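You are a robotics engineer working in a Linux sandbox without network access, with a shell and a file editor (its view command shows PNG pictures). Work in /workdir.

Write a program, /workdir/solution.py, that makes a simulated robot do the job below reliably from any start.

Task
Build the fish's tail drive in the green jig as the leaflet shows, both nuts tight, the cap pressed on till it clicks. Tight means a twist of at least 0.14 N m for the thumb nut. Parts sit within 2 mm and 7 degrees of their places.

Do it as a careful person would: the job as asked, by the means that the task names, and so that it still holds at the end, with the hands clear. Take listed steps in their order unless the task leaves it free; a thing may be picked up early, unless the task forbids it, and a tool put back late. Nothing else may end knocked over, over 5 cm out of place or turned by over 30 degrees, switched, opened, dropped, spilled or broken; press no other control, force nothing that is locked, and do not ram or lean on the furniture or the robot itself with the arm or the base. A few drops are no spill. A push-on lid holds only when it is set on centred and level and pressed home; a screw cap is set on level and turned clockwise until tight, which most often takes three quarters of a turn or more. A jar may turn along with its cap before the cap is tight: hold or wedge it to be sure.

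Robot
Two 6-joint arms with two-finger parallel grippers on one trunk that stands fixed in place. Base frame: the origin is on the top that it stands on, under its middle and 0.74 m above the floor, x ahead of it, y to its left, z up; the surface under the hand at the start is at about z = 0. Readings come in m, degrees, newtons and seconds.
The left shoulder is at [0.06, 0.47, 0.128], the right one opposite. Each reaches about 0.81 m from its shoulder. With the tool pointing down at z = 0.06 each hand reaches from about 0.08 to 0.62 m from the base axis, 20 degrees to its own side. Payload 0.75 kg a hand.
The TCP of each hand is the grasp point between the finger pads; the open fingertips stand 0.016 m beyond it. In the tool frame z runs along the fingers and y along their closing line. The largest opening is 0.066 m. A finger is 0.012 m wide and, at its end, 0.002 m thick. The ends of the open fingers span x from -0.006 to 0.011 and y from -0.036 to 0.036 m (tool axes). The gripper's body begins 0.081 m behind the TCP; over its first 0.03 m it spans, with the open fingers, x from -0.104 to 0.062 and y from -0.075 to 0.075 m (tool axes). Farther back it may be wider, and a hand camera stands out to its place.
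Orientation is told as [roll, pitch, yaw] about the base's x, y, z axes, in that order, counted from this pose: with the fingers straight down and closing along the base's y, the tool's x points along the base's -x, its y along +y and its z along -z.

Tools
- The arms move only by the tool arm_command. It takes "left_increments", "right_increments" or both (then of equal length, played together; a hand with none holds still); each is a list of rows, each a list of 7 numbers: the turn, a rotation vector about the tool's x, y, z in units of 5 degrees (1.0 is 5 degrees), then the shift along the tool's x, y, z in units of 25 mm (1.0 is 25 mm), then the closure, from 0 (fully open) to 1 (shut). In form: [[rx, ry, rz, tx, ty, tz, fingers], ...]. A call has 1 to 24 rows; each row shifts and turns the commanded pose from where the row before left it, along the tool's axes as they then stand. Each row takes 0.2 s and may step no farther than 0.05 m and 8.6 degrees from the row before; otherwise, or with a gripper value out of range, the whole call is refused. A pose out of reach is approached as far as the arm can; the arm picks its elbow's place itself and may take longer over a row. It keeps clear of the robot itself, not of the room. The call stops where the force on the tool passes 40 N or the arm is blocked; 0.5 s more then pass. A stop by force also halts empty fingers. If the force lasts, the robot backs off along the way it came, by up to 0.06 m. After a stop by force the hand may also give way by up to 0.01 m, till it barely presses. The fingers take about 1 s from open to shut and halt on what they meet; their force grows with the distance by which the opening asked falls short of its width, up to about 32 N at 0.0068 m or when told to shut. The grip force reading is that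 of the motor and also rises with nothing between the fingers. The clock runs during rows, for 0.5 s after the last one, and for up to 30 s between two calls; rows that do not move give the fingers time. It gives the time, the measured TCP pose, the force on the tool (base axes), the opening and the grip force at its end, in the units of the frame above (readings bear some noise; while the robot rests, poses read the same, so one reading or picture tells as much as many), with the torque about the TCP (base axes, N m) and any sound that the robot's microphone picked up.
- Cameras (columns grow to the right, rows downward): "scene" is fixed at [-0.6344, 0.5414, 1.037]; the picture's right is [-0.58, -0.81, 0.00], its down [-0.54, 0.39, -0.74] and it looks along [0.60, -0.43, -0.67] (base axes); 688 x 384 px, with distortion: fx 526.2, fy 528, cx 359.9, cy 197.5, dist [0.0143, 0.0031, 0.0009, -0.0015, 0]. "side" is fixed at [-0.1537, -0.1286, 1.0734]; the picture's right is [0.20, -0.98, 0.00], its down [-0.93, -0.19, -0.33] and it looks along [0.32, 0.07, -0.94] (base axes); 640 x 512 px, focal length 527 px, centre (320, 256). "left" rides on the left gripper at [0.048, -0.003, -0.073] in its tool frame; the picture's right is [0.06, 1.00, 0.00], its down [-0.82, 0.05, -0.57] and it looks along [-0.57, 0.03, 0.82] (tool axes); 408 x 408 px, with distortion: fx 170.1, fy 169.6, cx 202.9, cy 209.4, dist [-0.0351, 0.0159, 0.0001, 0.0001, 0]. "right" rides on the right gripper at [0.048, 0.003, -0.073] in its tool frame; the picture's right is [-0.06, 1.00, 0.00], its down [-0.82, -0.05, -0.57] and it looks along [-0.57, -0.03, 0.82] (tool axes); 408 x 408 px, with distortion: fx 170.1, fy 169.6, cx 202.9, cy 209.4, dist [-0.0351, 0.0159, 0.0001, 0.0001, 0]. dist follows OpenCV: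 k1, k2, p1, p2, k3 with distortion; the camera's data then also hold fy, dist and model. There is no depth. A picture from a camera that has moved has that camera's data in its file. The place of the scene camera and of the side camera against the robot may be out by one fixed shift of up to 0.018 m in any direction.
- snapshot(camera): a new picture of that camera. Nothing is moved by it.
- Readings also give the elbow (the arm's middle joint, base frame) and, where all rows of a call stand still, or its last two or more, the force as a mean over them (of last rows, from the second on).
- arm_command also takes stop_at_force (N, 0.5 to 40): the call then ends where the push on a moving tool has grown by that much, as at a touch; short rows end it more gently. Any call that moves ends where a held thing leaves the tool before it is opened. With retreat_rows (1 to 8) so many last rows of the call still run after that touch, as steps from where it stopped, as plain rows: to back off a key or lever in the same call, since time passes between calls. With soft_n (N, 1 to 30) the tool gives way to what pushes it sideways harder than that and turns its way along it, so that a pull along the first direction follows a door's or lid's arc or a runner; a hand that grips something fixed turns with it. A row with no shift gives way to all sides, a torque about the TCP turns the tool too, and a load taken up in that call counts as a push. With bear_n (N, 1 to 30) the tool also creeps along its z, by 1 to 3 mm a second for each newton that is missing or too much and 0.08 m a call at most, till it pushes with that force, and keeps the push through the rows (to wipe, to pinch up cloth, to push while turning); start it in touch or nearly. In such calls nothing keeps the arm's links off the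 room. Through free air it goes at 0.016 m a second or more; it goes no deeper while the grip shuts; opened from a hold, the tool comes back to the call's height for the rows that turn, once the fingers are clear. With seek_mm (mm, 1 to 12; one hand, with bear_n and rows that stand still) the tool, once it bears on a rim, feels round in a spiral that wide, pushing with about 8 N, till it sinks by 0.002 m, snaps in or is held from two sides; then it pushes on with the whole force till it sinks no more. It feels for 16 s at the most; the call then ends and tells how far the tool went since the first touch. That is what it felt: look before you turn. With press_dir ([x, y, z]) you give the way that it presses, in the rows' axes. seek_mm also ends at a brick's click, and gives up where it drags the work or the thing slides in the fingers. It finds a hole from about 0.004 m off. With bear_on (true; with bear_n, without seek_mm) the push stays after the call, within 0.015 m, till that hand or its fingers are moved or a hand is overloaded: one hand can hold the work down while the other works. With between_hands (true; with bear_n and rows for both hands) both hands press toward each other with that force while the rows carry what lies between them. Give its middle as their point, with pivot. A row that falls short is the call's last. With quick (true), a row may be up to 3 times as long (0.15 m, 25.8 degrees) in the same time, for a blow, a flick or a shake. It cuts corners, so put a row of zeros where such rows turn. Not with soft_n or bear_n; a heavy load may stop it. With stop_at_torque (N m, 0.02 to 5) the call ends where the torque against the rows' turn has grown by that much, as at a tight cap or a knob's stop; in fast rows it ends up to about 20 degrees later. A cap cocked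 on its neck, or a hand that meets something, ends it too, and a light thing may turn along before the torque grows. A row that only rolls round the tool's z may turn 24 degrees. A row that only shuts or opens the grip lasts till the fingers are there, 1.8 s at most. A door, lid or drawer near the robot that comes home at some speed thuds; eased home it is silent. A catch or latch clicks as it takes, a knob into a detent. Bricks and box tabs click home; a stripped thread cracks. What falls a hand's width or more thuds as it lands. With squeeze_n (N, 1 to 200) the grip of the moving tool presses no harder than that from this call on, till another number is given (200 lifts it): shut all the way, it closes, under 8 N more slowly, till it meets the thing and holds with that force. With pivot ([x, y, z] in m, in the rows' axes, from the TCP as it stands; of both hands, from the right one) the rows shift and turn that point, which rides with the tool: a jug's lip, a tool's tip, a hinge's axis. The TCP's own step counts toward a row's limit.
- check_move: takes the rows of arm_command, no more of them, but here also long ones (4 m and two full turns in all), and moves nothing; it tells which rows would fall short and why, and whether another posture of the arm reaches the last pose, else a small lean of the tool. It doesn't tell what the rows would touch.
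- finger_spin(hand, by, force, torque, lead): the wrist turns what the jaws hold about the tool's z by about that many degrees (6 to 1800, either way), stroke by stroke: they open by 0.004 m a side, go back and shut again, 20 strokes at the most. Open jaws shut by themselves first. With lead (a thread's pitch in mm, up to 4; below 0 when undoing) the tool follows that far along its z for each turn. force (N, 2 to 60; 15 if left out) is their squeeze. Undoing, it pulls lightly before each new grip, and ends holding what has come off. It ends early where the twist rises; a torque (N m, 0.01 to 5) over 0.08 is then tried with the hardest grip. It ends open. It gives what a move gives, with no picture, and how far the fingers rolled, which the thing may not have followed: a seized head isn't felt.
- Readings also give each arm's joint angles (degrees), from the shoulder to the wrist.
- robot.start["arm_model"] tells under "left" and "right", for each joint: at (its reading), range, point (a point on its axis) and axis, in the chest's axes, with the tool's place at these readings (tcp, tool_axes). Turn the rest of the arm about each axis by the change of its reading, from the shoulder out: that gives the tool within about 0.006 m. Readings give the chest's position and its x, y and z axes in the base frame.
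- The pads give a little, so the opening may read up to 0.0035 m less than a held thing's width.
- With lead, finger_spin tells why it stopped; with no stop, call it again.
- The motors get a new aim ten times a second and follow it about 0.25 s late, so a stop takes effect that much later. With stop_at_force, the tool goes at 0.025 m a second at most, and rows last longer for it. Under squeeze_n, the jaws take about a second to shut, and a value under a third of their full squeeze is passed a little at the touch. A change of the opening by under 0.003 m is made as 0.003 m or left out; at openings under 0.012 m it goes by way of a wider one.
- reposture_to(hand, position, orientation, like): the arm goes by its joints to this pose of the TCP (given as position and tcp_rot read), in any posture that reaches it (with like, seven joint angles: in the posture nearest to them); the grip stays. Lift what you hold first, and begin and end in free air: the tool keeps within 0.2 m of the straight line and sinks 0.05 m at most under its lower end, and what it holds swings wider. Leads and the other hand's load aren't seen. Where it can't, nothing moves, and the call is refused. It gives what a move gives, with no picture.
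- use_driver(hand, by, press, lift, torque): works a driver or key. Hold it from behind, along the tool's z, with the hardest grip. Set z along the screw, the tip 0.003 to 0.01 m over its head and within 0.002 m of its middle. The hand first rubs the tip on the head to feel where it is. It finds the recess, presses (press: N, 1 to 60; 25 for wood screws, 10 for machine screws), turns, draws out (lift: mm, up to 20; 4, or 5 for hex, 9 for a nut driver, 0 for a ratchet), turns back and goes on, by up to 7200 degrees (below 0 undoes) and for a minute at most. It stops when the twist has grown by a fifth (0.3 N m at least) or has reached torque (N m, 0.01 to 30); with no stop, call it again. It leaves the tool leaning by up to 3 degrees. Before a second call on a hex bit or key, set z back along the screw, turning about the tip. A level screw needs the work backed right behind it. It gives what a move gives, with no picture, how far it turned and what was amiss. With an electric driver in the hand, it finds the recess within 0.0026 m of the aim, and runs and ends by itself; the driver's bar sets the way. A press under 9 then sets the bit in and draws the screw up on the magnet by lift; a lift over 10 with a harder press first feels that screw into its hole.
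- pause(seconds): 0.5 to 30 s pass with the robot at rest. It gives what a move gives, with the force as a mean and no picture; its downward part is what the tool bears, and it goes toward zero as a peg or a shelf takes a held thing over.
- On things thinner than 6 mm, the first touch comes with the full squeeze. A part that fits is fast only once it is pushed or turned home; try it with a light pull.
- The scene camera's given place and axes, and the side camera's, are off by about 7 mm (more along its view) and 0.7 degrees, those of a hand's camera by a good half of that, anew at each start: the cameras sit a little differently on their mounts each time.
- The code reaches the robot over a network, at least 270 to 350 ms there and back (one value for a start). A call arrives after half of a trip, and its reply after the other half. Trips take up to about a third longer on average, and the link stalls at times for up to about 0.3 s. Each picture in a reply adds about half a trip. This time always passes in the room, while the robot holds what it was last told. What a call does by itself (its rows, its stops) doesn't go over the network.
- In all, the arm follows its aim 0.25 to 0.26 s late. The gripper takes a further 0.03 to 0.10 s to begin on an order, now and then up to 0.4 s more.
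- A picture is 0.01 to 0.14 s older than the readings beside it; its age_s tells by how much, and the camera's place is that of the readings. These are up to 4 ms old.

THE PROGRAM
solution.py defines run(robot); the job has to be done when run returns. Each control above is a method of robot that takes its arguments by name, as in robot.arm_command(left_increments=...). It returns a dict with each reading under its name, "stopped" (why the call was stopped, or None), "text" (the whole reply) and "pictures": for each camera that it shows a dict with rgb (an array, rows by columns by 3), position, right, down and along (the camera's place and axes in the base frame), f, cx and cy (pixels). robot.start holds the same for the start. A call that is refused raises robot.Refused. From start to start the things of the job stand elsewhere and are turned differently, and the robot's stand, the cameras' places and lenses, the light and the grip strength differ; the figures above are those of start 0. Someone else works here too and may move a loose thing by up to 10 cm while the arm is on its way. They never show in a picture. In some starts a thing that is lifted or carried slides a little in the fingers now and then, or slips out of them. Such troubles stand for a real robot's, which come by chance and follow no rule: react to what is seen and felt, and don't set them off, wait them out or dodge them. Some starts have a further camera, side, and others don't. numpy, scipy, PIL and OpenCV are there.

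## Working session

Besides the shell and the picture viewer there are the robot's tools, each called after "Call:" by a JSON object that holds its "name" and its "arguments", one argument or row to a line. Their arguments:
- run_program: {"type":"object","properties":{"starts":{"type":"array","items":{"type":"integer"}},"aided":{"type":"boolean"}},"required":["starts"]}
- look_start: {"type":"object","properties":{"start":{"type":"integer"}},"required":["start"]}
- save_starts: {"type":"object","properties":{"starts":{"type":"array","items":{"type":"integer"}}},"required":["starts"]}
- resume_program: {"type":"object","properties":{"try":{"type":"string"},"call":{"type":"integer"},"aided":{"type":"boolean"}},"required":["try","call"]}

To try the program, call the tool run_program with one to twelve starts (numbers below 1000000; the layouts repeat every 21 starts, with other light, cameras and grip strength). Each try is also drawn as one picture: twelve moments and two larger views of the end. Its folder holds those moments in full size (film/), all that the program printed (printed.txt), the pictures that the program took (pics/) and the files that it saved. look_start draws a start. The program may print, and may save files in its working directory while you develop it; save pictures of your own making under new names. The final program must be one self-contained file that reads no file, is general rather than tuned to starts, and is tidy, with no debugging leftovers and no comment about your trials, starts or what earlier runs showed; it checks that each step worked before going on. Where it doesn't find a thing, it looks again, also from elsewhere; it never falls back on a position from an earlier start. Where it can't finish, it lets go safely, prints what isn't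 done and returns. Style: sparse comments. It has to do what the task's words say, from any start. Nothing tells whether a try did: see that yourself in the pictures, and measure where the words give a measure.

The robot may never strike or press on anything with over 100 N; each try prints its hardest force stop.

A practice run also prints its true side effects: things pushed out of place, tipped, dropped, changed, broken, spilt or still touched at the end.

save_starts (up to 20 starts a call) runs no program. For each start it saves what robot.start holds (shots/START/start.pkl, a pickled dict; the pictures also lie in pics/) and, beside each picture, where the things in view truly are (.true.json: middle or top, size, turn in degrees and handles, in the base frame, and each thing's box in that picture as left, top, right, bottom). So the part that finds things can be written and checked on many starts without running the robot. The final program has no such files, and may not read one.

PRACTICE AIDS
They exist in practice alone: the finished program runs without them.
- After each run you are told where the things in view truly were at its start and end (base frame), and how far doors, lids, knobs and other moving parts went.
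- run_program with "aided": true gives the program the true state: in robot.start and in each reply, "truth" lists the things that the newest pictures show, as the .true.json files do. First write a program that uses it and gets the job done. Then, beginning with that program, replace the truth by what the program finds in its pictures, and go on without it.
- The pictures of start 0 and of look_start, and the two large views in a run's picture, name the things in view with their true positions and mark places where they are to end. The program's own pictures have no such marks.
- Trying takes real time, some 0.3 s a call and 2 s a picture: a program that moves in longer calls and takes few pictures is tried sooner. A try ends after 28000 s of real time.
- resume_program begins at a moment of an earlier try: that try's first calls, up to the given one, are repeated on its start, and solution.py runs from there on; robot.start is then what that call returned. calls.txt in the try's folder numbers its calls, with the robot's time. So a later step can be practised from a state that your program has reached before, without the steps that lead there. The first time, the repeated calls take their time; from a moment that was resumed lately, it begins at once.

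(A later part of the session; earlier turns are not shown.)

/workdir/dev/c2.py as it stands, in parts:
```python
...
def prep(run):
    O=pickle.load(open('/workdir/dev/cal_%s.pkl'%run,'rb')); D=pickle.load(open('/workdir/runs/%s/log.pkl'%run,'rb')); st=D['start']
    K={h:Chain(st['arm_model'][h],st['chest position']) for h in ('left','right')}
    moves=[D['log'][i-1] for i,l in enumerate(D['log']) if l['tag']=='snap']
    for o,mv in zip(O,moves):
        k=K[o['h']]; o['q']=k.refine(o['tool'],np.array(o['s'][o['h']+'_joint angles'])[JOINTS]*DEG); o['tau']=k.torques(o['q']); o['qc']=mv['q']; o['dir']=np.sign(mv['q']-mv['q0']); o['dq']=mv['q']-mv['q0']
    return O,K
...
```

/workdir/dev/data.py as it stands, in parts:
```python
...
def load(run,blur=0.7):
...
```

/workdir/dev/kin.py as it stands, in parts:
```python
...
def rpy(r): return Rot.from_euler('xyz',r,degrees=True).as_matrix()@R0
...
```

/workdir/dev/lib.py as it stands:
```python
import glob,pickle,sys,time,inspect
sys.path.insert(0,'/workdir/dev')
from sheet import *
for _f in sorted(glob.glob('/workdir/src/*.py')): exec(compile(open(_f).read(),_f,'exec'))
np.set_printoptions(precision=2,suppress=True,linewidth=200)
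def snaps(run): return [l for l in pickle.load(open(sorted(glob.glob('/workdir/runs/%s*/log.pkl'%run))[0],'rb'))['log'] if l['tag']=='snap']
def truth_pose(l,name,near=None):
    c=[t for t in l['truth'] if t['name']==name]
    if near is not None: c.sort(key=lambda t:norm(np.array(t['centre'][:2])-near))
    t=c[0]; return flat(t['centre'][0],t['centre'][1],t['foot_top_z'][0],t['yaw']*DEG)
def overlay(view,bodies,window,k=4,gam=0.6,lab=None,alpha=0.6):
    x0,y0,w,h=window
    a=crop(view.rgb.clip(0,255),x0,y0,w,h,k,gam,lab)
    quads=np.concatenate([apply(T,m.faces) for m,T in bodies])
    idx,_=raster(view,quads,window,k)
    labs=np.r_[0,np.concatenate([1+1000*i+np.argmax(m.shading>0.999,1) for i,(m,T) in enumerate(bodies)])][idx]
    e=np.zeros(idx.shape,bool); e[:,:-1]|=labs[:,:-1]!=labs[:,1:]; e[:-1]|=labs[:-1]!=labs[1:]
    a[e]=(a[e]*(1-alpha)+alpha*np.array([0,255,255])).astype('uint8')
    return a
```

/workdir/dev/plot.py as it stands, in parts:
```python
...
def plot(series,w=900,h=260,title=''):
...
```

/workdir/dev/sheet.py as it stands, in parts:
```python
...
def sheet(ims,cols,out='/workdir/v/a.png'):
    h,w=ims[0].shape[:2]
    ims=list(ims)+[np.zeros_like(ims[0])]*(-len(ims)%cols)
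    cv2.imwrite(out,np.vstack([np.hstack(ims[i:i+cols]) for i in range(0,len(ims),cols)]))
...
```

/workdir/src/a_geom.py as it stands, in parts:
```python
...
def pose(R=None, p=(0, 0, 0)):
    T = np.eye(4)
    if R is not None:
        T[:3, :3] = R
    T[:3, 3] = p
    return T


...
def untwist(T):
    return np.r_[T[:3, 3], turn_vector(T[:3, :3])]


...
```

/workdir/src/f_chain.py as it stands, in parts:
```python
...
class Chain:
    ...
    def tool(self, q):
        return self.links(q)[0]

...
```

View /workdir/v/crown.png

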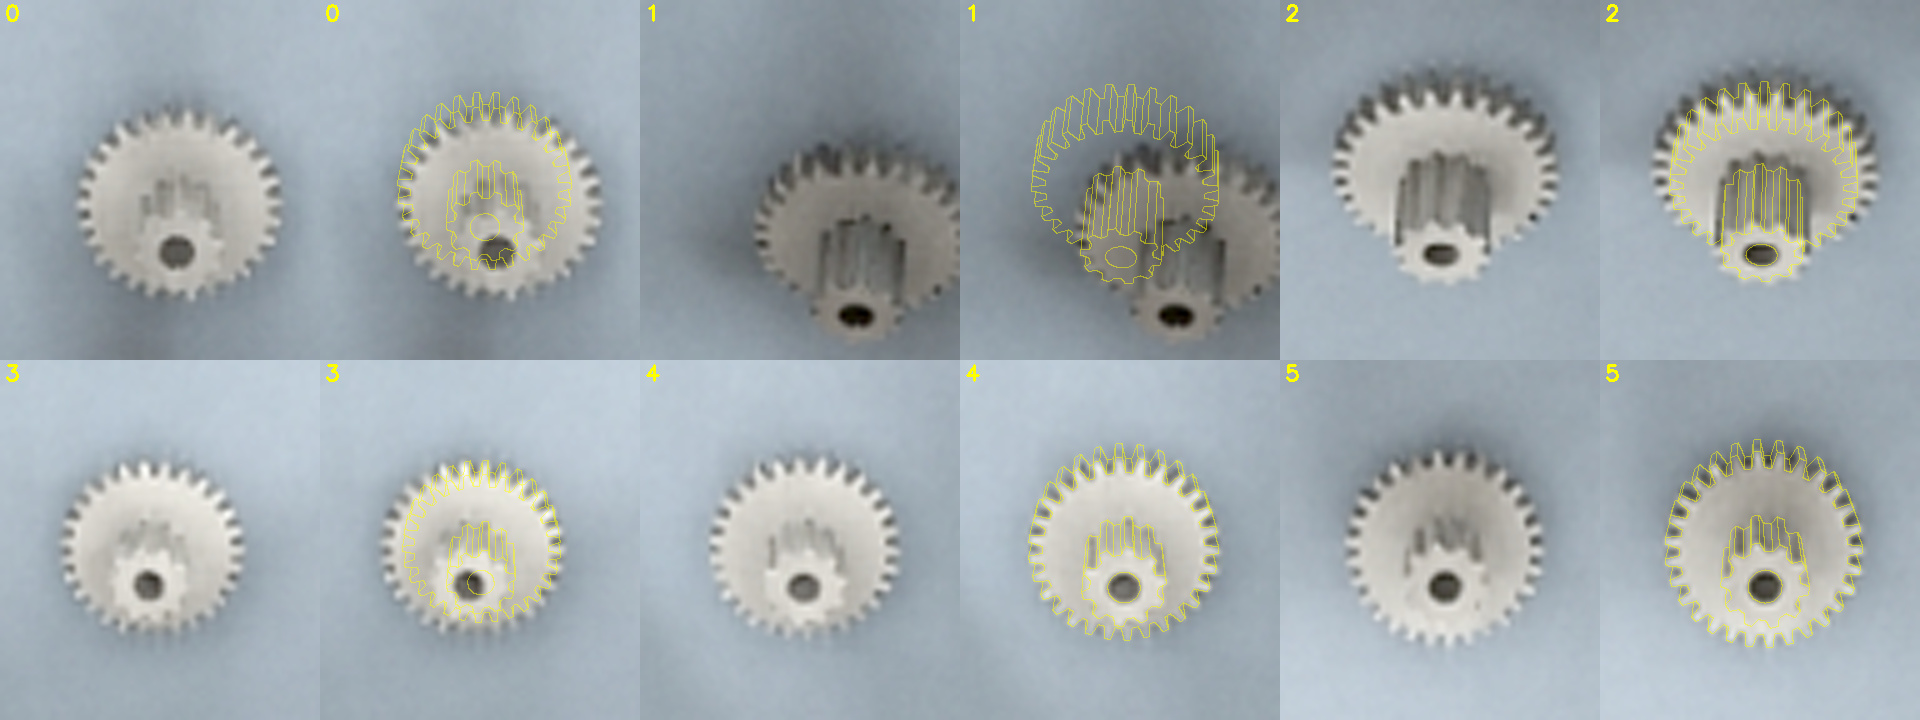

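View /workdir/v/middle.png

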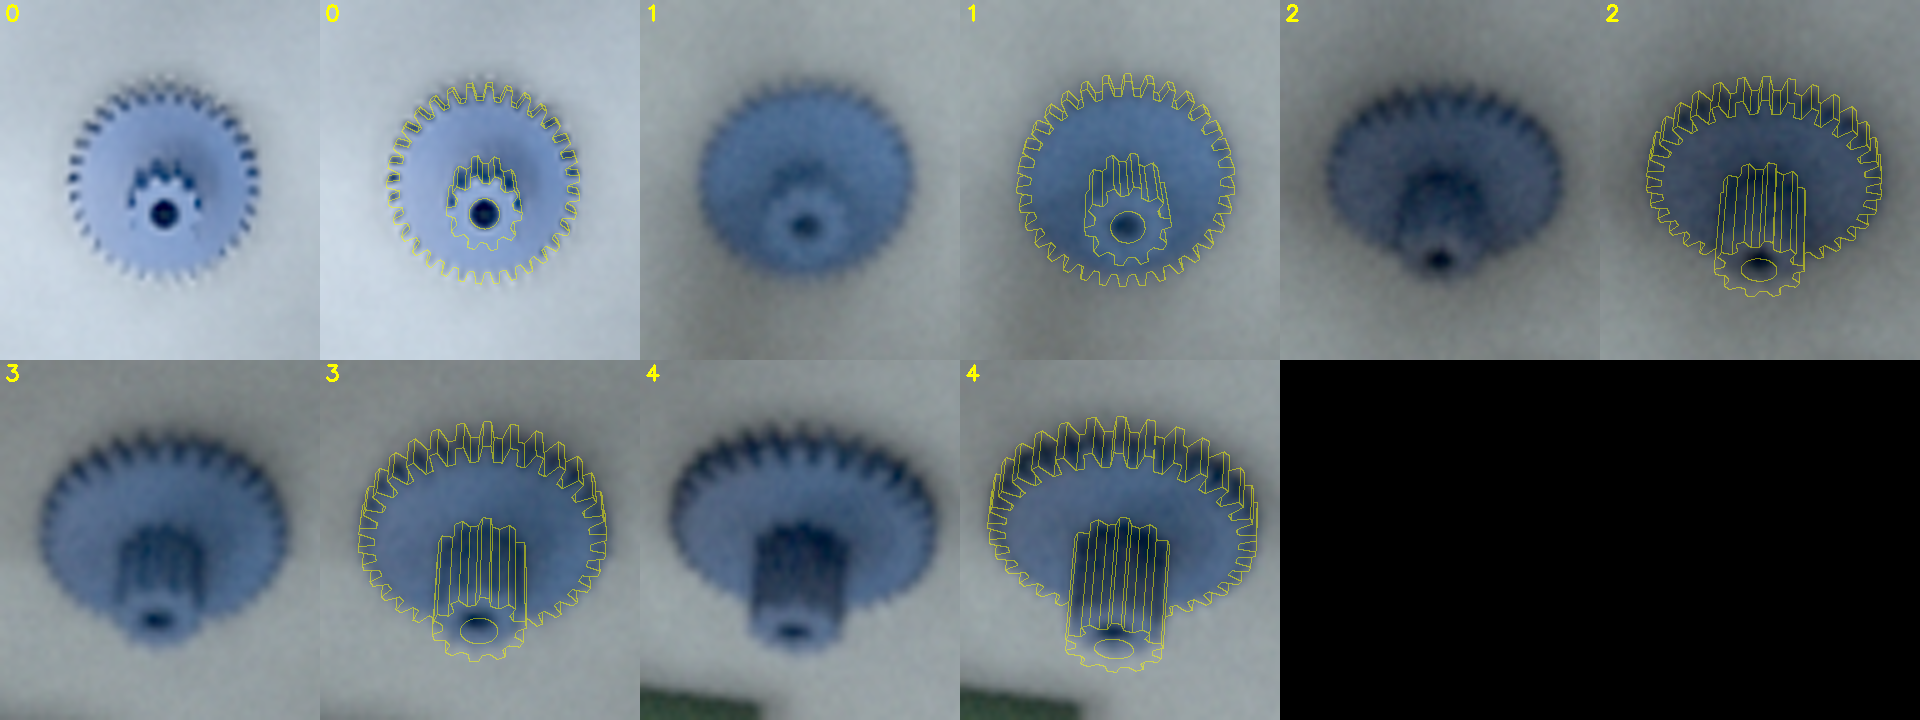

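```bash
cd /workdir; export OMP_NUM_THREADS=1 OPENBLAS_NUM_THREADS=1; cat > dev/p1.py <<'E'
exec(open('/workdir/dev/data.py').read())
import c2
from plot import *
rows=[]
for run in ('011_start4','011_start25','011_start46'):
    O,K=c2.prep(run)
    for o in O: rows.append((o['h'],o['q'],o['qc'],o['tau'],o['dq'],run))
print(O[0]['s']); print(O[0]['given'])
for j in range(6):
  for h in ('left','right'):
    R=[r for r in rows if abs(r[4][j])>2.5*DEG and r[0]==h]
    e=np.array([r[2][j]-r[1][j] for r in R])/DEG; t=np.array([r[3][j] for r in R]); d=np.sign([r[4][j] for r in R])
    A=np.c_[np.ones(len(R)),t,d,d*abs(t)]; c=np.linalg.lstsq(A,e,rcond=1e-6)[0]
    print(j,h,len(R),'tau',t.min().round(2),t.max().round(2),'coef',c,'rms %.3f'%(e-A@c).std())
E
cat dev/plot.py; python dev/p1.py
```

```text
import cv2,numpy as np
def plot(series,w=900,h=260,title=''):
    im=np.full((h,w,3),255,np.uint8)
    series=[np.array(s,float) for s in series]
    series=[s if s.ndim==2 else np.c_[np.arange(len(s)),s] for s in series]
    a=np.vstack(series); lo=np.nanmin(a,0); hi=np.nanmax(a,0)+1e-9
    cols=[(255,0,0),(0,0,255),(0,150,0),(200,0,200),(0,150,200),(0,0,0)]
    for k in range(5):
        y=int(h-15-(h-30)*k/4); cv2.line(im,(50,y),(w,y),(220,220,220)); cv2.putText(im,'%.2f'%(lo[1]+(hi[1]-lo[1])*k/4),(0,y+4),0,0.4,(0,0,0))
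    for s,c in zip(series,cols*3):
        P=np.c_[55+(s[:,0]-lo[0])/(hi[0]-lo[0])*(w-65),h-15-(s[:,1]-lo[1])/(hi[1]-lo[1])*(h-30)].astype(np.int32)
        for p in P: cv2.circle(im,tuple(map(int,p)),2,c,-1)
    cv2.putText(im,title+' x:%.3f..%.3f'%(lo[0],hi[0]),(60,12),0,0.45,(0,0,0))
    return im
{'stopped': None, 'time': 14.5, 'left_position': [0.2773, 0.1323, 0.2373], 'left_tcp_rot': [14.9, -7.6, 175.7], 'left_ft_force': [-4.6, 6.5, -2.8], 'left_mean force': [-5.06, 6.2, -3.46], 'left_moment': [0.21, -0.01, -0.04], 'left_finger_gap': 0.066, 'left_gripper_force': 0.2, 'left_joint angles': [49.5, 3.9, 0.0, 85.1, 15.8, 85.7, -134.3], 'left_elbow': [0.112, 0.409, 0.4229], 'right_position': [0.2508, -0.4696, 0.2573], 'right_tcp_rot': [0.1, 0.6, 0.0], 'right_ft_force': [4.9, 0.7, 1.9], 'right_mean force': [4.33, 0.49, 1.95], 'right_moment': [0.07, -0.11, 0.04], 'right_finger_gap': 0.066, 'right_gripper_force': 0.1, 'right_joint angles': [0.0, -31.1, 0.0, 113.2, 0.1, 98.6, -0.1], 'right_elbow': [-0.044, -0.4701, 0.416], 'chest position': [0.0001, -0.0, 0.128], 'chest axes': [[1.0, 0.0, 0.0], [0.0, 1.0, 0.0], [0.0, 0.0, 1.0]], 'truth': [{'name': 'drive chassis', 'centre': [0.125, 0.258, 0.024], 'size': [0.16, 0.052, 0.047], 'yaw': -125.0, 'tilt': 0, 'foot_top_z': [0.0, 0.047]}, {'name': 'drive motor', 'centre': [0.349, 0.408, 0.008], 'size': [0.039, 0.02, 0.015], 'yaw': 70.0, 'tilt': 0, 'foot_top_z': [0.0, 0.015]}, {'name': 'crown gear', 'centre': [0.225, 0.255, 0.008], 'size': [0.023, 0.023, 0.016], 'yaw': 63.0, 'tilt': 0, 'foot_top_z': [0.0, 0.016]}, {'name': 'middle gear', 'centre': [0.216, 0.433, 0.008], 'size': [0.027, 0.027, 0.015], 'yaw': 66.0, 'tilt': 0, 'foot_top_z': [0.0, 0.015]}, {'name': 'sector gear', 'centre': [0.338, 0.046, 0.017], 'size': [0.038, 0.025, 0.034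], 'yaw': -20.0, 'tilt': 0, 'foot_top_z': [0.0, 0.034]}, {'name': 'gear bridge', 'centre': [0.03, -0.198, 0.015], 'size': [0.16, 0.024, 0.006], 'yaw': -123.0, 'tilt': 0, 'foot_top_z': [0.012, 0.018]}, {'name': 'fin arm', 'centre': [0.247, -0.109, 0.011], 'size': [0.016, 0.09, 0.022], 'yaw': 71.0, 'tilt': 0, 'foot_top_z': [0.0, 0.022]}, {'name': 'tail fin', 'centre': [0.19, -0.265, 0.095], 'size': [0.012, 0.2, 0.165], 'yaw': 29.0, 'tilt': 0, 'foot_top_z': [0.012, 0.177]}, {'name': 'thumb nut', 'centre': [0.254, 0.013, 0.008], 'size': [0.019, 0.019, 0.016], 'yaw': -12.0, 'tilt': 0, 'foot_top_z': [0.0, 0.016]}, {'name': 'thumb nut', 'centre': [0.33, -0.194, 0.008], 'size': [0.019, 0.019, 0.016], 'yaw': -132.0, 'tilt': 0, 'foot_top_z': [0.0, 0.016]}, {'name': 'shaft cap', 'centre': [0.068, -0.343, 0.007], 'size': [0.014, 0.014, 0.013], 'yaw': 45.0, 'tilt': 0, 'foot_top_z': [0.0, 0.013]}, {'name': 'leaflet', 'centre': [0.494, 0.081, 0.133], 'size': [0.42, 0.193, 0.265], 'yaw': -95.0, 'tilt': 0, 'foot_top_z': [0.0, 0.265]}, {'name': 'fin stand', 'centre': [0.19, -0.265, 0.012], 'size': [0.11, 0.06, 0.024], 'yaw': -61.0, 'tilt': 0, 'foot_top_z': [0.0, 0.024]}, {'name': 'bridge rest', 'centre': [0.029, -0.2, 0.006], 'size': [0.115, 0.05, 0.012], 'yaw': -123.0, 'tilt': 0, 'foot_top_z': [0.0, 0.012]}]}
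[[ 0.02 -0.73 -0.69  0.34]
 [-0.97  0.15 -0.19  0.15]
 [ 0.25  0.67 -0.7   0.3 ]
 [ 0.    0.    0.    1.  ]]
0 left 75 tau 0.0 0.0 coef [-0.03  0.    0.14  0.  ] rms 0.259
0 right 81 tau 0.0 0.0 coef [0.15 0.   0.12 0.  ] rms 0.319
1 left 93 tau -0.5 8.49 coef [-0.07 -0.14  0.23  0.06] rms 0.216
1 right 96 tau -0.67 8.8 coef [-0.13 -0.13  0.21  0.08] rms 0.340
2 left 99 tau 3.42 3.93 coef [ 2.24 -0.71 -1.23  0.43] rms 0.337
2 right 93 tau 3.51 3.96 coef [ 5.63 -1.65 -3.36  1.02] rms 0.598
3 left 81 tau -0.34 0.15 coef [-0.05 -0.92  0.13 -0.02] rms 0.164
3 right 69 tau -0.37 0.11 coef [0.04 0.32 0.22 0.22] rms 0.191
4 left 84 tau -0.11 0.29 coef [-0.05  0.7   0.09  1.23] rms 0.212
4 right 87 tau -0.08 0.27 coef [-0.05  0.59  0.19  0.71] rms 0.379
5 left 93 tau 0.0 0.0 coef [-0.02  0.    0.15  0.  ] rms 0.279
5 right 96 tau 0.0 0.0 coef [0.08 0.   0.23 0.  ] rms 0.313
```

```bash
cd /workdir; export OMP_NUM_THREADS=1 OPENBLAS_NUM_THREADS=1; cat > dev/p1.py <<'E'
exec(open('/workdir/dev/data.py').read())
import c2
from plot import *
rows=[]
for run in ('011_start4','011_start25','011_start46'):
    O,K=c2.prep(run)
    for o in O: rows.append((o['h'],o['q'],o['qc'],o['tau'],o['dq'],run))
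ims=[]
for j in range(6):
    S=[]
    for h in ('left','right'):
      for sg in (1,-1):
        R=[r for r in rows if sg*r[4][j]>2.5*DEG and r[0]==h]
        e=np.array([r[2][j]-r[1][j] for r in R])/DEG; t=np.array([r[3][j] if j not in(0,5) else r[4][j]/DEG for r in R])
        S.append(np.c_[t,e.clip(-2.5,1)])
    ims.append(plot(S,700,330,'j%d'%j))
sheet(ims,2)
E
python dev/p1.py
```

```text
(no output)
```

View /workdir/v/a.png

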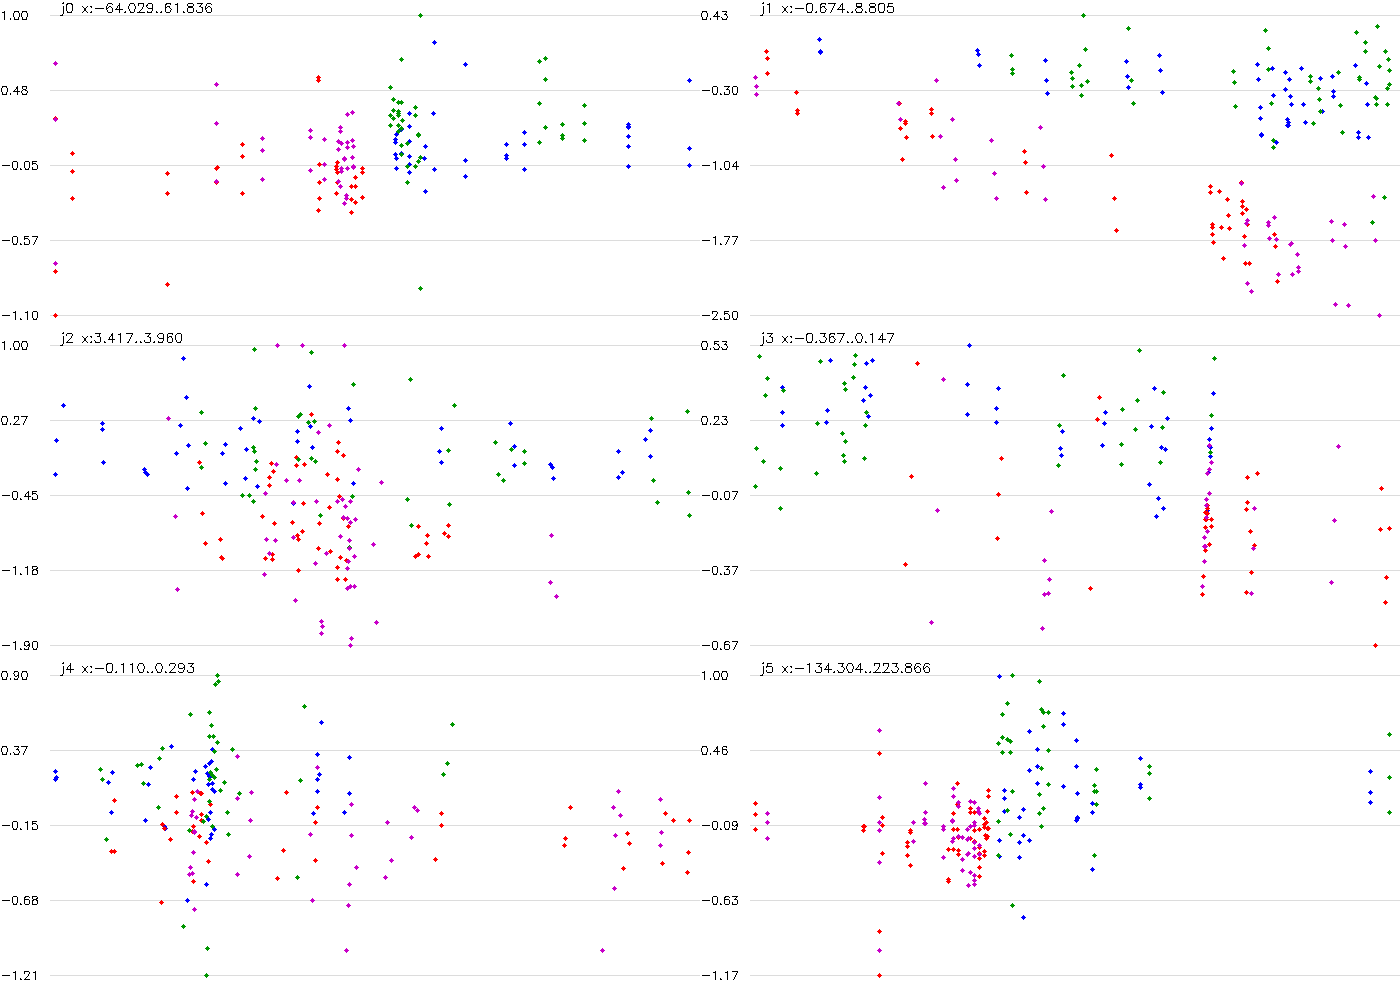

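```bash
cd /workdir; export OMP_NUM_THREADS=1 OPENBLAS_NUM_THREADS=1; cat > dev/p2.py <<'E'
exec(open('/workdir/dev/data.py').read())
import c2
P=[c2.prep(run) for run in ('011_start4','011_start25','011_start46')]
print([len(p[0]) for p in P])
for i in list(range(0,34)):
    print(i,'dq',(P[0][0][i]['dq']/DEG).round(0),' | '.join(str((p[0][i]['qc']-p[0][i]['q'])/DEG) for p in P))
o=P[0][0]
for a in o[:8]:
    T=pose(rpy(a['s']['left_tcp_rot']),a['s']['left_position']); print(untwist(inv(T)@a['tool'])*([1e3]*3+[1/DEG]*3), a['q']/DEG-np.array(a['s']['left_joint angles'])[JOINTS])
E
python dev/p2.py
```

```text
[68, 68, 68]
0 dq [  50.   35.  -29.   16.  -13. -134.] [ 0.08 -0.33 -0.84  0.22 -0.13 -0.12] | [ 0.23  0.03 -0.92  0.28 -0.4   0.07] | [ 0.15 -0.11 -1.04  0.36 -0.03 -0.01]
1 dq [-12. -58.  47.   2.  -8.  40.] [-0.37  0.07 -0.18  0.39 -0.28  0.19] | [ 0.56 -0.14 -0.16 -0.2  -0.46  0.64] | [ 0.54  0.   -0.3  -0.24 -0.22  0.72]
2 dq [ 17.   8.   0.  -9. -12.   4.] [-0.02  0.06 -0.15  0.32 -0.35 -0.2 ] | [-0.13  0.07 -0.3   0.23 -0.12 -0.31] | [ 0.66  0.19 -0.19 -0.44 -0.49  0.99]
3 dq [-32.  26. -21.  17.  24.  25.] [-0.07  0.08 -1.27  0.46  0.26  0.34] | [-0.08 -0.06 -0.75  0.31  0.19  0.22] | [-0.17  0.04 -1.09  0.36  0.21  0.46]
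4 dq [ 62.  -9.   8. -41. -21.   1.] [ 0.07 -0.54 -0.28 -0.21 -0.3  -0.06] | [-0.05 -0.76 -0.03 -0.04 -0.25 -0.15] | [ 0.54 -0.5  -0.24 -0.67 -0.03  0.25]
5 dq [-60.  30. -29.  40.  30.   6.] [-0.29 -0.18 -1.05  0.47  0.22  0.1 ] | [-0.1  -0.28 -0.89  0.24  0.17  0.01] | [ 0.03 -0.03 -1.07  0.33  0.18  0.17]
6 dq [ 50. -17.  18. -27. -24.  48.] [-0.06 -1.31  0.24 -0.16 -0.4  -0.03] | [ 0.22 -1.01  0.02 -0.27 -0.16 -0.04] | [ 0.21 -0.9  -0.16 -0.19 -0.07  0.14]
7 dq [-42. -16.  15.  30.   7.  17.] [-0.88 -0.76  0.19  0.47  0.08 -0.76] | [-0.25 -0.64 -0.14  0.22  0.35 -0.16] | [-0.11 -0.61 -0.03  0.27 -0.07  0.03]
8 dq [ 26.  20. -25. -14.   4.  15.] [ 0.1  -0.21 -0.82 -0.24 -0.06 -0.03] | [ 0.01 -0.34 -0.75 -0.07  0.32 -0.32] | [-0.   -0.02 -0.86  0.08  0.07 -0.21]
9 dq [  1.  34. -43.   4.  21.  56.] [-0.11 -0.82 -0.13  0.25 -0.12 -0.41] | [ 0.08 -0.36 -0.63  0.53  0.13  0.07] | [ 0.07 -0.09 -0.92  0.37  0.25  0.  ]
10 dq [-27. -26.  41.  14. -22.  47.] [-0.25 -1.67  0.38  0.26 -0.27 -0.05] | [ 0.1  -1.36  0.27  0.36 -0.41  0.34] | [ 0.01 -0.95 -0.34  0.21 -0.01  0.53]
11 dq [ 11. -47.  34. -10. -15.  21.] [ 0.31 -0.5  -0.08  0.01 -0.07  0.31] | [ 0.81 -0.53  0.09 -0.35 -0.42  0.59] | [-0.08 -0.33  0.17  0.46 -0.12 -0.2 ]
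12 dq [ 29.  69. -56. -24.  15. -73.] [-0.08 -0.75 -0.26 -0.46 -0.12 -0.1 ] | [ 0.18 -0.47 -0.57 -0.09  0.1  -0.1 ] | [ 0.09 -0.06 -0.99 -0.16  0.14 -0.13]
13 dq [ 0. -4. 16.  5. -8. 83.] [ 0.19 -1.66  0.41 -0.03 -0.34  0.39] | [ 0.15 -1.53  0.07  0.21 -0.34  0.21] | [-0.   -1.38 -0.25  0.36  0.02  0.19]
14 dq [  6.   8. -15.  -8.  -1. -48.] [ 0.11 -0.65 -0.09 -0.27 -0.53 -0.31] | [ 0.31 -0.6  -0.17 -0.38 -0.45 -0.21] | [ 0.01 -0.3  -0.71  0.02 -0.29 -0.24]
15 dq [-12. -11.  18.   4.  -4. -46.] [-0.29 -1.62  0.18 -0.13 -0.23 -0.38] | [-0.18 -1.72  0.24  0.13 -0.08 -0.13] | [-0.05 -1.31 -0.14 -0.17 -0.12 -0.14]
16 dq [ 0.  1. -9. -0.  8. -4.] [-0.2  -0.52 -0.66 -0.08 -0.09 -0.18] | [-0.06 -0.62 -0.14 -0.17 -0.25 -0.17] | [ 0.06 -0.2  -1.07 -0.07  0.3  -0.07]
17 dq [  4.  10. -13.  11.   5.  -3.] [-0.07 -0.62 -0.36  0.09 -0.16 -0.11] | [ 0.16 -0.65 -0.28  0.12 -0.18  0.01] | [-0.01 -0.13 -1.03  0.18  0.4  -0.17]
18 dq [  6.  12. -17. -11.   2.  -5.] [-0.1  -0.72 -0.3  -0.12 -0.14 -0.3 ] | [ 0.22 -0.77 -0.03 -0.17 -0.37 -0.1 ] | [-0.05 -0.07 -1.27 -0.11  0.29 -0.28]
19 dq [ -4. -25.  35.   4. -16.  -2.] [-0.2  -1.79  0.29 -0.12 -0.53 -0.01] | [-0.14 -1.65  0.26  0.12 -0.33 -0.18] | [-0.31 -1.24 -0.37  0.24  0.08 -0.18]
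20 dq [ -1.  15. -21.  -4.  11. -23.] [-0.15 -0.45 -0.84 -0.39  0.13 -0.27] | [-0.2  -0.62 -0.15 -0.14 -0.22 -0.12] | [-0.2  -0.09 -1.18 -0.2   0.19 -0.  ]
21 dq [ -1.  12. -20.   4.  13. -20.] [-0.42 -0.45 -0.73  0.12  0.22 -0.27] | [-0.25 -0.77 -0.22 -0.15 -0.07 -0.3 ] | [-0.14 -0.24 -1.07 -0.08  0.14 -0.17]
22 dq [  2. -22.  31.  -7. -14. -10.] [-0.08 -2.    0.19 -0.21 -0.26 -0.12] | [ 0.19 -1.62 -0.01 -0.46 -0.06 -0.2 ] | [ 0.14 -1.47 -0.29 -0.21  0.05  0.  ]
23 dq [  1.  13. -19.   3.   5. -25.] [-0.01 -0.19 -1.15  0.12  0.28 -0.48] | [ 0.02 -0.52 -0.46  0.16 -0.06 -0.5 ] | [ 0.06 -0.19 -1.06  0.2   0.38 -0.26]
24 dq [-2. -2.  5. -0. -3. -8.] [-0.13 -1.92  0.07  0.05 -0.2  -0.39] | [-0.09 -2.    0.16 -0.16 -0.16 -0.33] | [-0.17 -1.63 -0.53 -0.08  0.08 -0.29]
25 dq [  9.  -6.  13.  -3.  -5. -13.] [-0.01 -2.17  0.87 -0.1  -0.7   0.03] | [-0.23 -1.83  0.23  0.   -0.18 -0.18] | [ 0.08 -1.71 -0.05 -0.13 -0.15  0.  ]
26 dq [-5. -8.  9.  3. -3. -0.] [-0.29 -1.95  0.49  0.09 -0.55 -0.16] | [-0.38 -1.65  0.03  0.02  0.07 -0.34] | [-0.2  -1.3  -0.38  0.34  0.07 -0.01]
27 dq [  0.  -2.   4.  -0.  -2. -62.] [ 0.05 -1.45 -0.2   0.06  0.12 -0.29] | [ 0.18 -1.3  -0.25 -0.01  0.1  -0.09] | [ 0.15 -1.38 -0.23 -0.05  0.08 -0.04]
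28 dq [  5.  13. -18. -14.   2.  -5.] [ 0.03 -0.37 -0.88 -0.5   0.16 -0.16] | [ 0.2  -0.2  -0.8  -0.4  -0.01 -0.08] | [ 0.09 -0.44 -0.53 -0.2  -0.05 -0.04]
29 dq [ -8.   6. -14.  22.   4. -20.] [-0.25 -0.32 -1.03  0.22  0.57 -0.12] | [-0.06 -0.17 -1.04  0.13  0.17  0.22] | [-0.08 -0.37 -0.76  0.26  0.2   0.06]
30 dq [ -3. -14.  23.  -8.  -2.  -3.] [-0.1  -1.51  0.03 -0.29 -0.39  0.12] | [-0.28 -1.74 -0.05 -0.16  0.12 -0.11] | [-0.07 -1.39 -0.34 -0.14  0.12  0.17]
31 dq [  3.   3. -12.   0.   9. 213.] [ 0.02 -0.74  0.06 -0.01 -0.57  0.3 ] | [ 0.13 -0.58 -0.07  0.07 -0.18  0.08] | [ 0.11 -0.21 -0.68 -0.11  0.09  0.15]
32 dq [-8. -3. -6. -0. 10. -8.] [-0.17 -2.    0.33  0.01 -0.68 -0.46] | [-0.1  -1.21 -0.96  0.06  0.17 -0.25] | [-0.03 -1.44 -0.73 -0.08  0.22 -0.12]
33 dq [-64. -47.  45.  -0.   1. -64.] [-1.1  -0.68  0.21  0.19 -0.11 -1.17] | [-0.79 -0.98  0.6  -0.08 -0.16 -0.86] | [ 0.28 -0.44  0.01 -0.11  0.04  0.43]
[-0. -0.  0.  0.  0.  0.] [ 0.04 -0.05  0.09 -0.08 -0.09  0.05]
[-0.58 -0.18  0.42  0.08  0.14  0.01] [ 0.76 -0.03  0.09 -0.49 -0.2   0.73]
[-0.36 -0.15  0.39  0.04  0.14 -0.01] [ 0.3   0.07  0.09 -0.27 -0.14  0.38]
[-0.65 -1.19  0.22  0.01  0.19 -0.04] [ 0.33 -0.12  0.09 -0.13 -0.07  0.35]
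[-0.33 -0.49  0.36  0.09  0.11  0.06] [ 0.12  0.09  0.01 -0.12 -0.    0.1 ]
[-0.4  -1.65  0.42 -0.01  0.14 -0.01] [ 0.21 -0.15  0.14 -0.05 -0.04  0.29]
[-0.3  -1.36  0.23  0.02  0.21  0.03] [ 0.26  0.16 -0.07 -0.11  0.11  0.27]
[ 0.23 -1.62  0.38 -0.16  0.14 -0.02] [ 0.59  0.15 -0.18 -0.15 -0.08  0.6 ]
```

```bash
cd /workdir; export OMP_NUM_THREADS=1 OPENBLAS_NUM_THREADS=1; cat > dev/p3.py <<'E'
exec(open('/workdir/dev/data.py').read())
import c2
U=np.r_[[1e3]*3,[1/DEG]*3]
for run in ('011_start4','011_start25'):
  O,K=c2.prep(run)
  for h in ('left','right'):
    A=[o for o in O if o['h']==h]
    T=[pose(rpy(a['s'][h+'_tcp_rot']),a['s'][h+'_position']) for a in A]
    F=[K[h].tool(np.array(a['s'][h+'_joint angles'])[JOINTS]*DEG) for a in A]
    C=[a['tool'] for a in A]; Q=[K[h].tool(a['qc']) for a in A]
    for nm,X,Y in (('read-cam',T,C),('read-fk',T,F),('cam-fk',C,F)):
        e=np.array([untwist(inv(x)@y)*U for x,y in zip(X,Y)]); 
        w=np.array([(y[:3,3]-x[:3,3])*1e3 for x,y in zip(X,Y)])
        print(run,h,nm,'tool mean',e.mean(0),'sd',e.std(0),'world',w.mean(0),w.std(0))
D=pickle.load(open('/workdir/runs/011_start4/log.pkl','rb'))
l=[l for l in D['log'] if l['tag']=='snap'][3]
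print({k:v for k,v in l['pic'].items() if k!='rgb'})
E
python dev/p3.py
```

```text
011_start4 left read-cam tool mean [ 0.01 -1.01  0.17 -0.05  0.12 -0.01] sd [0.32 0.44 0.2  0.08 0.07 0.03] world [-0.43 -0.57 -0.06] [0.61 0.67 0.24]
011_start4 left read-fk tool mean [-0.06  0.02 -0.21 -0.    0.01 -0.02] sd [0.2  0.23 0.29 0.05 0.05 0.05] world [-0.02  0.    0.22] [0.21 0.2  0.31]
011_start4 left cam-fk tool mean [-0.06  1.03 -0.38  0.05 -0.11 -0.  ] sd [0.32 0.44 0.36 0.1  0.08 0.04] world [0.41 0.57 0.28] [0.64 0.74 0.34]
011_start4 right read-cam tool mean [ 0.51 -0.97  0.26 -0.05  0.14 -0.02] sd [0.56 0.79 0.22 0.09 0.09 0.03] world [-0.42 -0.99 -0.37] [0.64 0.69 0.29]
011_start4 right read-fk tool mean [-0.07  0.    0.   -0.01  0.01  0.01] sd [0.22 0.23 0.34 0.04 0.05 0.04] world [-0.05  0.02  0.01] [0.26 0.19 0.34]
011_start4 right cam-fk tool mean [-0.57  0.97 -0.26  0.04 -0.13  0.02] sd [0.6  0.77 0.35 0.09 0.09 0.05] world [0.37 1.01 0.37] [0.72 0.68 0.36]
011_start25 left read-cam tool mean [-0.47 -0.59 -0.28  0.02 -0.02 -0.07] sd [0.36 0.4  0.23 0.03 0.03 0.04] world [ 0.16 -0.56  0.35] [0.46 0.52 0.23]
011_start25 left read-fk tool mean [-0.05 -0.04 -0.01  0.01  0.   -0.  ] sd [0.27 0.22 0.33 0.06 0.06 0.05] world [-0.04 -0.02  0.01] [0.3  0.19 0.33]
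011_start25 left cam-fk tool mean [ 0.41  0.55  0.27 -0.01  0.02  0.06] sd [0.43 0.44 0.32 0.04 0.05 0.05] world [-0.2   0.54 -0.34] [0.48 0.51 0.29]
011_start25 right read-cam tool mean [-0.88 -0.49  0.1   0.01  0.03  0.03] sd [0.61 0.63 0.2  0.04 0.03 0.03] world [ 0.66 -0.61 -0.29] [0.71 0.59 0.27]
011_start25 right read-fk tool mean [ 0.09 -0.03  0.09 -0.02  0.01  0.  ] sd [0.23 0.21 0.28 0.06 0.06 0.05] world [-0.04 -0.   -0.07] [0.25 0.19 0.3 ]
011_start25 right cam-fk tool mean [ 0.97  0.46 -0.   -0.03 -0.02 -0.02] sd [0.65 0.62 0.32 0.04 0.04 0.04] world [-0.7   0.61  0.21] [0.76 0.64 0.4 ]
{'position': array([0.26, 0.36, 0.29]), 'right': array([ 0.97,  0.03, -0.23]), 'down': array([ 0.21, -0.52,  0.83]), 'along': array([-0.09, -0.85, -0.51]), 'f': 170.1, 'cx': 202.9, 'cy': 209.4, 'fy': 169.6, 'dist': array([-0.04,  0.02,  0.  ,  0.  ,  0.  ]), 'model': 'radial', 'age_s': 0.122}
```

```bash
cd /workdir; export OMP_NUM_THREADS=1 OPENBLAS_NUM_THREADS=1; sed -i "s|k=K\[o\['h'\]\]; o\['q'\]=k.refine(o\['tool'\],|k=K[o['h']]; o['read']=pose(rpy(o['s'][o['h']+'_tcp_rot']),o['s'][o['h']+'_position']); o['q']=k.refine(o['read'],|" dev/c2.py; python dev/c2.py; python dev/p1.py; cat > dev/p4.py <<'E'
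exec(open('/workdir/dev/data.py').read())
import c2
for run in ('011_start4','011_start25','011_start46'):
  O,K=c2.prep(run)
  for h in ('left','right'):
    A=[o for o in O if o['h']==h]
    M=np.vstack([np.c_[o['read'][:3,:3],np.eye(3)] for o in A]); b=np.concatenate([o['given'][:3,3]-o['read'][:3,3] for o in A])
    c=np.linalg.lstsq(M,b,rcond=None)[0]; print(run,h,c*1e3,(b-M@c).reshape(-1,3).std(0)*1e3)
E
python dev/p4.py
```

```text
011_start4
['off'] cost 301 rms near [1.01 1.31 2.49 0.52 0.47 0.23] far [1.3  1.15 1.79 0.37 0.34 0.14] jig [168.93  48.6 ] -0.3293259331444008 scale 1.259799905524884
['off', 'sag', 'mount'] cost 165 rms near [0.6  0.9  2.39 0.54 0.48 0.23] far [0.97 0.51 1.3  0.37 0.33 0.14] jig [168.55  49.24] -0.13939148094633064 scale 0.3486991936726243
    left off [-0.05 -0.45  0.14  1.12 -1.81  4.04]
    left sag [-0.    0.05  0.03  0.48  0.62  0.  ]
    left mount [-1.19  0.13  1.73  0.11 -0.02 -0.02]
    right off [ 1.21  0.81  0.09 -3.64 -0.92 -1.11]
    right sag [ 0.   -0.05 -0.19 -0.14 -0.22  0.  ]
    right mount [-1.21  0.29  0.01  0.02 -0.04 -0.01]
['off', 'sag', 'mount', 'back', 'base', 'sgn'] cost 140 rms near [0.59 0.89 2.39 0.47 0.48 0.22] far [0.96 0.5  1.37 0.33 0.29 0.13] jig [164.98  49.71] -0.048678263492316506 scale 0.39042413310795077
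    left off [-0.24 -0.2  -0.07  1.16 -1.78  3.94]
    left sag [ 0.    0.04  0.07  0.41  0.41 -0.  ]
    left mount [-1.23  0.18  0.25  0.11 -0.   -0.02]
    left back [ 0.01  0.01  0.03  0.01  0.01 -0.03]
    left base [-5.2   0.26 -1.89 -0.18 -0.25 -0.  ]
    left sgn [ 0.   -0.01 -0.   -0.02 -0.06  0.  ]
    right off [ 1.25 -0.19  0.45 -3.81 -0.82 -1.14]
    right sag [-0.    0.   -0.16 -0.01  0.04 -0.  ]
    right mount [-1.15  0.29  0.18  0.01 -0.05 -0.01]
    right back [-0.    0.01  0.01 -0.    0.    0.01]
    right base [-3.02  2.7  -1.66  0.    0.31 -0.  ]
    right sgn [-0.   -0.01  0.01  0.02 -0.01  0.  ]
['off', 'sag', 'mount', 'back', 'sin', 'cos'] cost 156 rms near [0.59 0.85 2.36 0.55 0.48 0.22] far [0.89 0.5  1.36 0.37 0.32 0.11] jig [168.29  49.17] -0.15461310885529658 scale 0.49251881209203
    left off [ 0.05 -0.43  0.48  1.15 -1.9   4.05]
    left sag [ 0.    0.04  0.02  0.42  0.62 -0.  ]
    left mount [-1.16  0.13  0.87  0.11 -0.03 -0.02]
    left back [ 0.01  0.01  0.02  0.01  0.02 -0.01]
    left sin [-0.12  0.15 -0.13 -0.07 -0.04 -0.01]
    left cos [ 0.05 -0.05 -0.09  0.   -0.18 -0.03]
    right off [ 1.19  0.6  -0.17 -3.52 -0.74 -1.05]
    right sag [ 0.   -0.02 -0.13 -0.08 -0.01 -0.  ]
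    right mount [-1.09  0.3  -0.2   0.02 -0.07 -0.01]
    right back [-0.01  0.01  0.01 -0.   -0.    0.  ]
    right sin [ 0.05  0.06  0.12  0.04 -0.09  0.04]
    right cos [ 0.01 -0.12 -0.26 -0.14 -0.37 -0.06]
011_start25
['off'] cost 431 rms near [1.09 1.31 2.26 0.52 0.59 0.29] far [4.9  2.7  2.64 0.59 0.81 0.94] jig [168.91  48.35] -0.32203578016625434 scale 1.2506674380830884
['off', 'sag', 'mount'] cost 263 rms near [0.57 0.86 2.14 0.48 0.61 0.28] far [4.62 2.16 2.11 0.53 0.79 0.92] jig [168.43  49.06] -0.13658530811605643 scale 0.34059910811090116
    left off [ 0.02 -0.5   0.6   1.08 -1.9   4.08]
    left sag [-0.    0.05 -0.08  0.4   0.81 -0.  ]
    left mount [-1.3   0.27  1.53  0.18 -0.06 -0.02]
    right off [ 1.21  0.82 -0.66 -3.64 -0.95 -1.11]
    right sag [-0.   -0.06  0.04 -0.02 -0.41 -0.  ]
    right mount [-1.3   0.29  0.11 -0.02  0.04 -0.01]
['off', 'sag', 'mount', 'back', 'base', 'sgn'] cost 240 rms near [0.57 0.86 2.15 0.43 0.6  0.27] far [4.67 2.11 2.05 0.5  0.74 0.92] jig [164.97  49.62] -0.030871727549658085 scale 0.35231553955682476
    left off [-0.2  -0.06  0.28  1.13 -1.86  3.95]
    left sag [ 0.    0.03 -0.02  0.41  0.58 -0.  ]
    left mount [-1.32  0.3   1.24  0.17 -0.05 -0.02]
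    left back [-0.    0.01  0.02  0.01  0.01 -0.03]
    left base [-5.34  0.59 -0.67 -0.26 -0.29 -0.  ]
    left sgn [-0.    0.03  0.01  0.02 -0.02 -0.  ]
    right off [ 1.25 -0.1  -0.12 -3.79 -0.9  -1.18]
    right sag [-0.   -0.01  0.02  0.03 -0.44 -0.  ]
    right mount [-1.27  0.29  0.28 -0.03  0.04 -0.01]
    right back [ 0.   -0.   -0.01  0.01  0.01 -0.01]
    right base [-2.85  2.7  -1.37 -0.    0.3  -0.  ]
    right sgn [-0.   -0.   -0.    0.03  0.02  0.  ]
['off', 'sag', 'mount', 'back', 'sin', 'cos'] cost 255 rms near [0.54 0.81 2.11 0.47 0.6  0.26] far [4.57 2.15 2.1  0.53 0.77 0.91] jig [168.15  48.92] -0.1576368728395114 scale 0.3893354830995264
    left off [-0.3  -0.46  0.34  1.38 -1.84  4.12]
    left sag [ 0.    0.06 -0.01  0.49  0.81  0.  ]
    left mount [-1.28  0.36  1.19  0.2  -0.08 -0.02]
    left back [-0.    0.01  0.03  0.    0.02 -0.03]
    left sin [ 0.32  0.03  0.08  0.01 -0.11 -0.07]
    left cos [ 0.24 -0.15 -0.05 -0.33 -0.13  0.01]
    right off [ 1.2   0.94 -0.55 -3.52 -0.92 -1.08]
    right sag [ 0.   -0.05 -0.02 -0.03 -0.02  0.  ]
    right mount [-1.21  0.28 -0.19 -0.03  0.02 -0.01]
    right back [-0.    0.01  0.    0.01  0.01 -0.  ]
    right sin [ 0.03  0.01  0.22  0.02 -0.02  0.04]
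    right cos [ 0.05 -0.22 -0.08 -0.12 -0.33  0.  ]
011_start46
['off'] cost 381 rms near [1.18 1.51 2.64 0.47 0.58 0.28] far [1.28 1.82 1.41 0.35 0.27 0.09] jig [168.96  48.44] -0.3435798806506927 scale 1.5181018537967035
['off', 'sag', 'mount'] cost 182 rms near [0.69 0.94 2.53 0.43 0.56 0.27] far [0.63 0.42 0.6  0.34 0.18 0.07] jig [168.71  48.98] -0.15448621156887082 scale 0.3470906662389048
    left off [-0.   -0.45  0.38  1.05 -1.87  4.08]
    left sag [ 0.    0.05 -0.03  0.37  0.88  0.  ]
    left mount [-1.29  0.23  1.49  0.16 -0.09 -0.02]
    right off [ 1.16  0.7   0.05 -3.62 -0.92 -1.14]
    right sag [ 0.   -0.05 -0.16 -0.41 -0.37 -0.  ]
    right mount [-1.4   0.23  0.02  0.05 -0.17 -0.01]
['off', 'sag', 'mount', 'back', 'base', 'sgn'] cost 157 rms near [0.65 0.95 2.52 0.38 0.56 0.26] far [0.55 0.37 0.6  0.32 0.18 0.06] jig [165.21  49.5 ] -0.0806047539834146 scale 0.38085188220965194
    left off [-0.19 -0.26  0.29  1.07 -1.82  3.97]
    left sag [-0.    0.04 -0.02  0.35  0.78 -0.  ]
    left mount [-1.31  0.25  0.71  0.14 -0.07 -0.02]
    left back [ 0.01  0.02  0.02  0.   -0.   -0.01]
    left base [-5.04  0.07 -1.26 -0.22 -0.19 -0.  ]
    left sgn [ 0.    0.05  0.01  0.   -0.05  0.  ]
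    right off [ 1.19 -0.3   0.38 -3.79 -0.79 -1.18]
    right sag [ 0.    0.02 -0.11  0.13  0.06 -0.  ]
    right mount [-1.3   0.26  0.04  0.05 -0.19 -0.01]
    right back [-0.    0.    0.01  0.    0.02  0.  ]
    right base [-3.07  3.2  -2.53  0.2   0.2  -0.  ]
    right sgn [ 0.   -0.01  0.01 -0.01 -0.02  0.  ]
['off', 'sag', 'mount', 'back', 'sin', 'cos'] cost 171 rms near [0.66 0.91 2.49 0.43 0.56 0.25] far [0.61 0.38 0.63 0.34 0.18 0.06] jig [168.48  49.07] -0.17360441454751216 scale 0.38418408978289303
    left off [-0.13 -0.42  0.54  1.29 -1.95  4.12]
    left sag [-0.    0.04 -0.01  0.4   0.8   0.  ]
    left mount [-1.28  0.26  0.7   0.15 -0.1  -0.02]
    left back [0.02 0.02 0.03 0.   0.01 0.  ]
    left sin [ 0.07  0.11 -0.11 -0.03 -0.05 -0.04]
    left cos [ 0.27 -0.01 -0.   -0.24 -0.13 -0.  ]
    right off [ 1.19  0.5  -0.14 -3.59 -0.81 -1.08]
    right sag [ 0.   -0.01 -0.12 -0.15  0.06 -0.  ]
    right mount [-1.26  0.27 -0.55  0.05 -0.21 -0.01]
    right back [-0.    0.01  0.02  0.01  0.01 -0.02]
    right sin [-0.05  0.04  0.12  0.05 -0.09  0.05]
    right cos [ 0.25 -0.05 -0.22 -0.06 -0.44 -0.06]
011_start4 left [ 47.71  -2.86 -73.06  -0.09  -0.43   1.07] [0.12 0.12 0.15]
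011_start4 right [ 47.71   2.84 -73.06  -0.34  -1.05   0.31] [0.14 0.18 0.19]
011_start25 left [ 47.78  -2.85 -73.06   0.28  -0.3    0.89] [0.14 0.16 0.18]
011_start25 right [ 47.75   2.84 -73.13   0.54  -0.73   0.14] [0.15 0.14 0.15]
011_start46 left [ 47.69  -2.84 -73.07  -0.02   0.52   1.12] [0.13 0.15 0.15]
011_start46 right [ 47.76   2.9  -73.16   0.25   1.07   0.23] [0.17 0.15 0.11]
```

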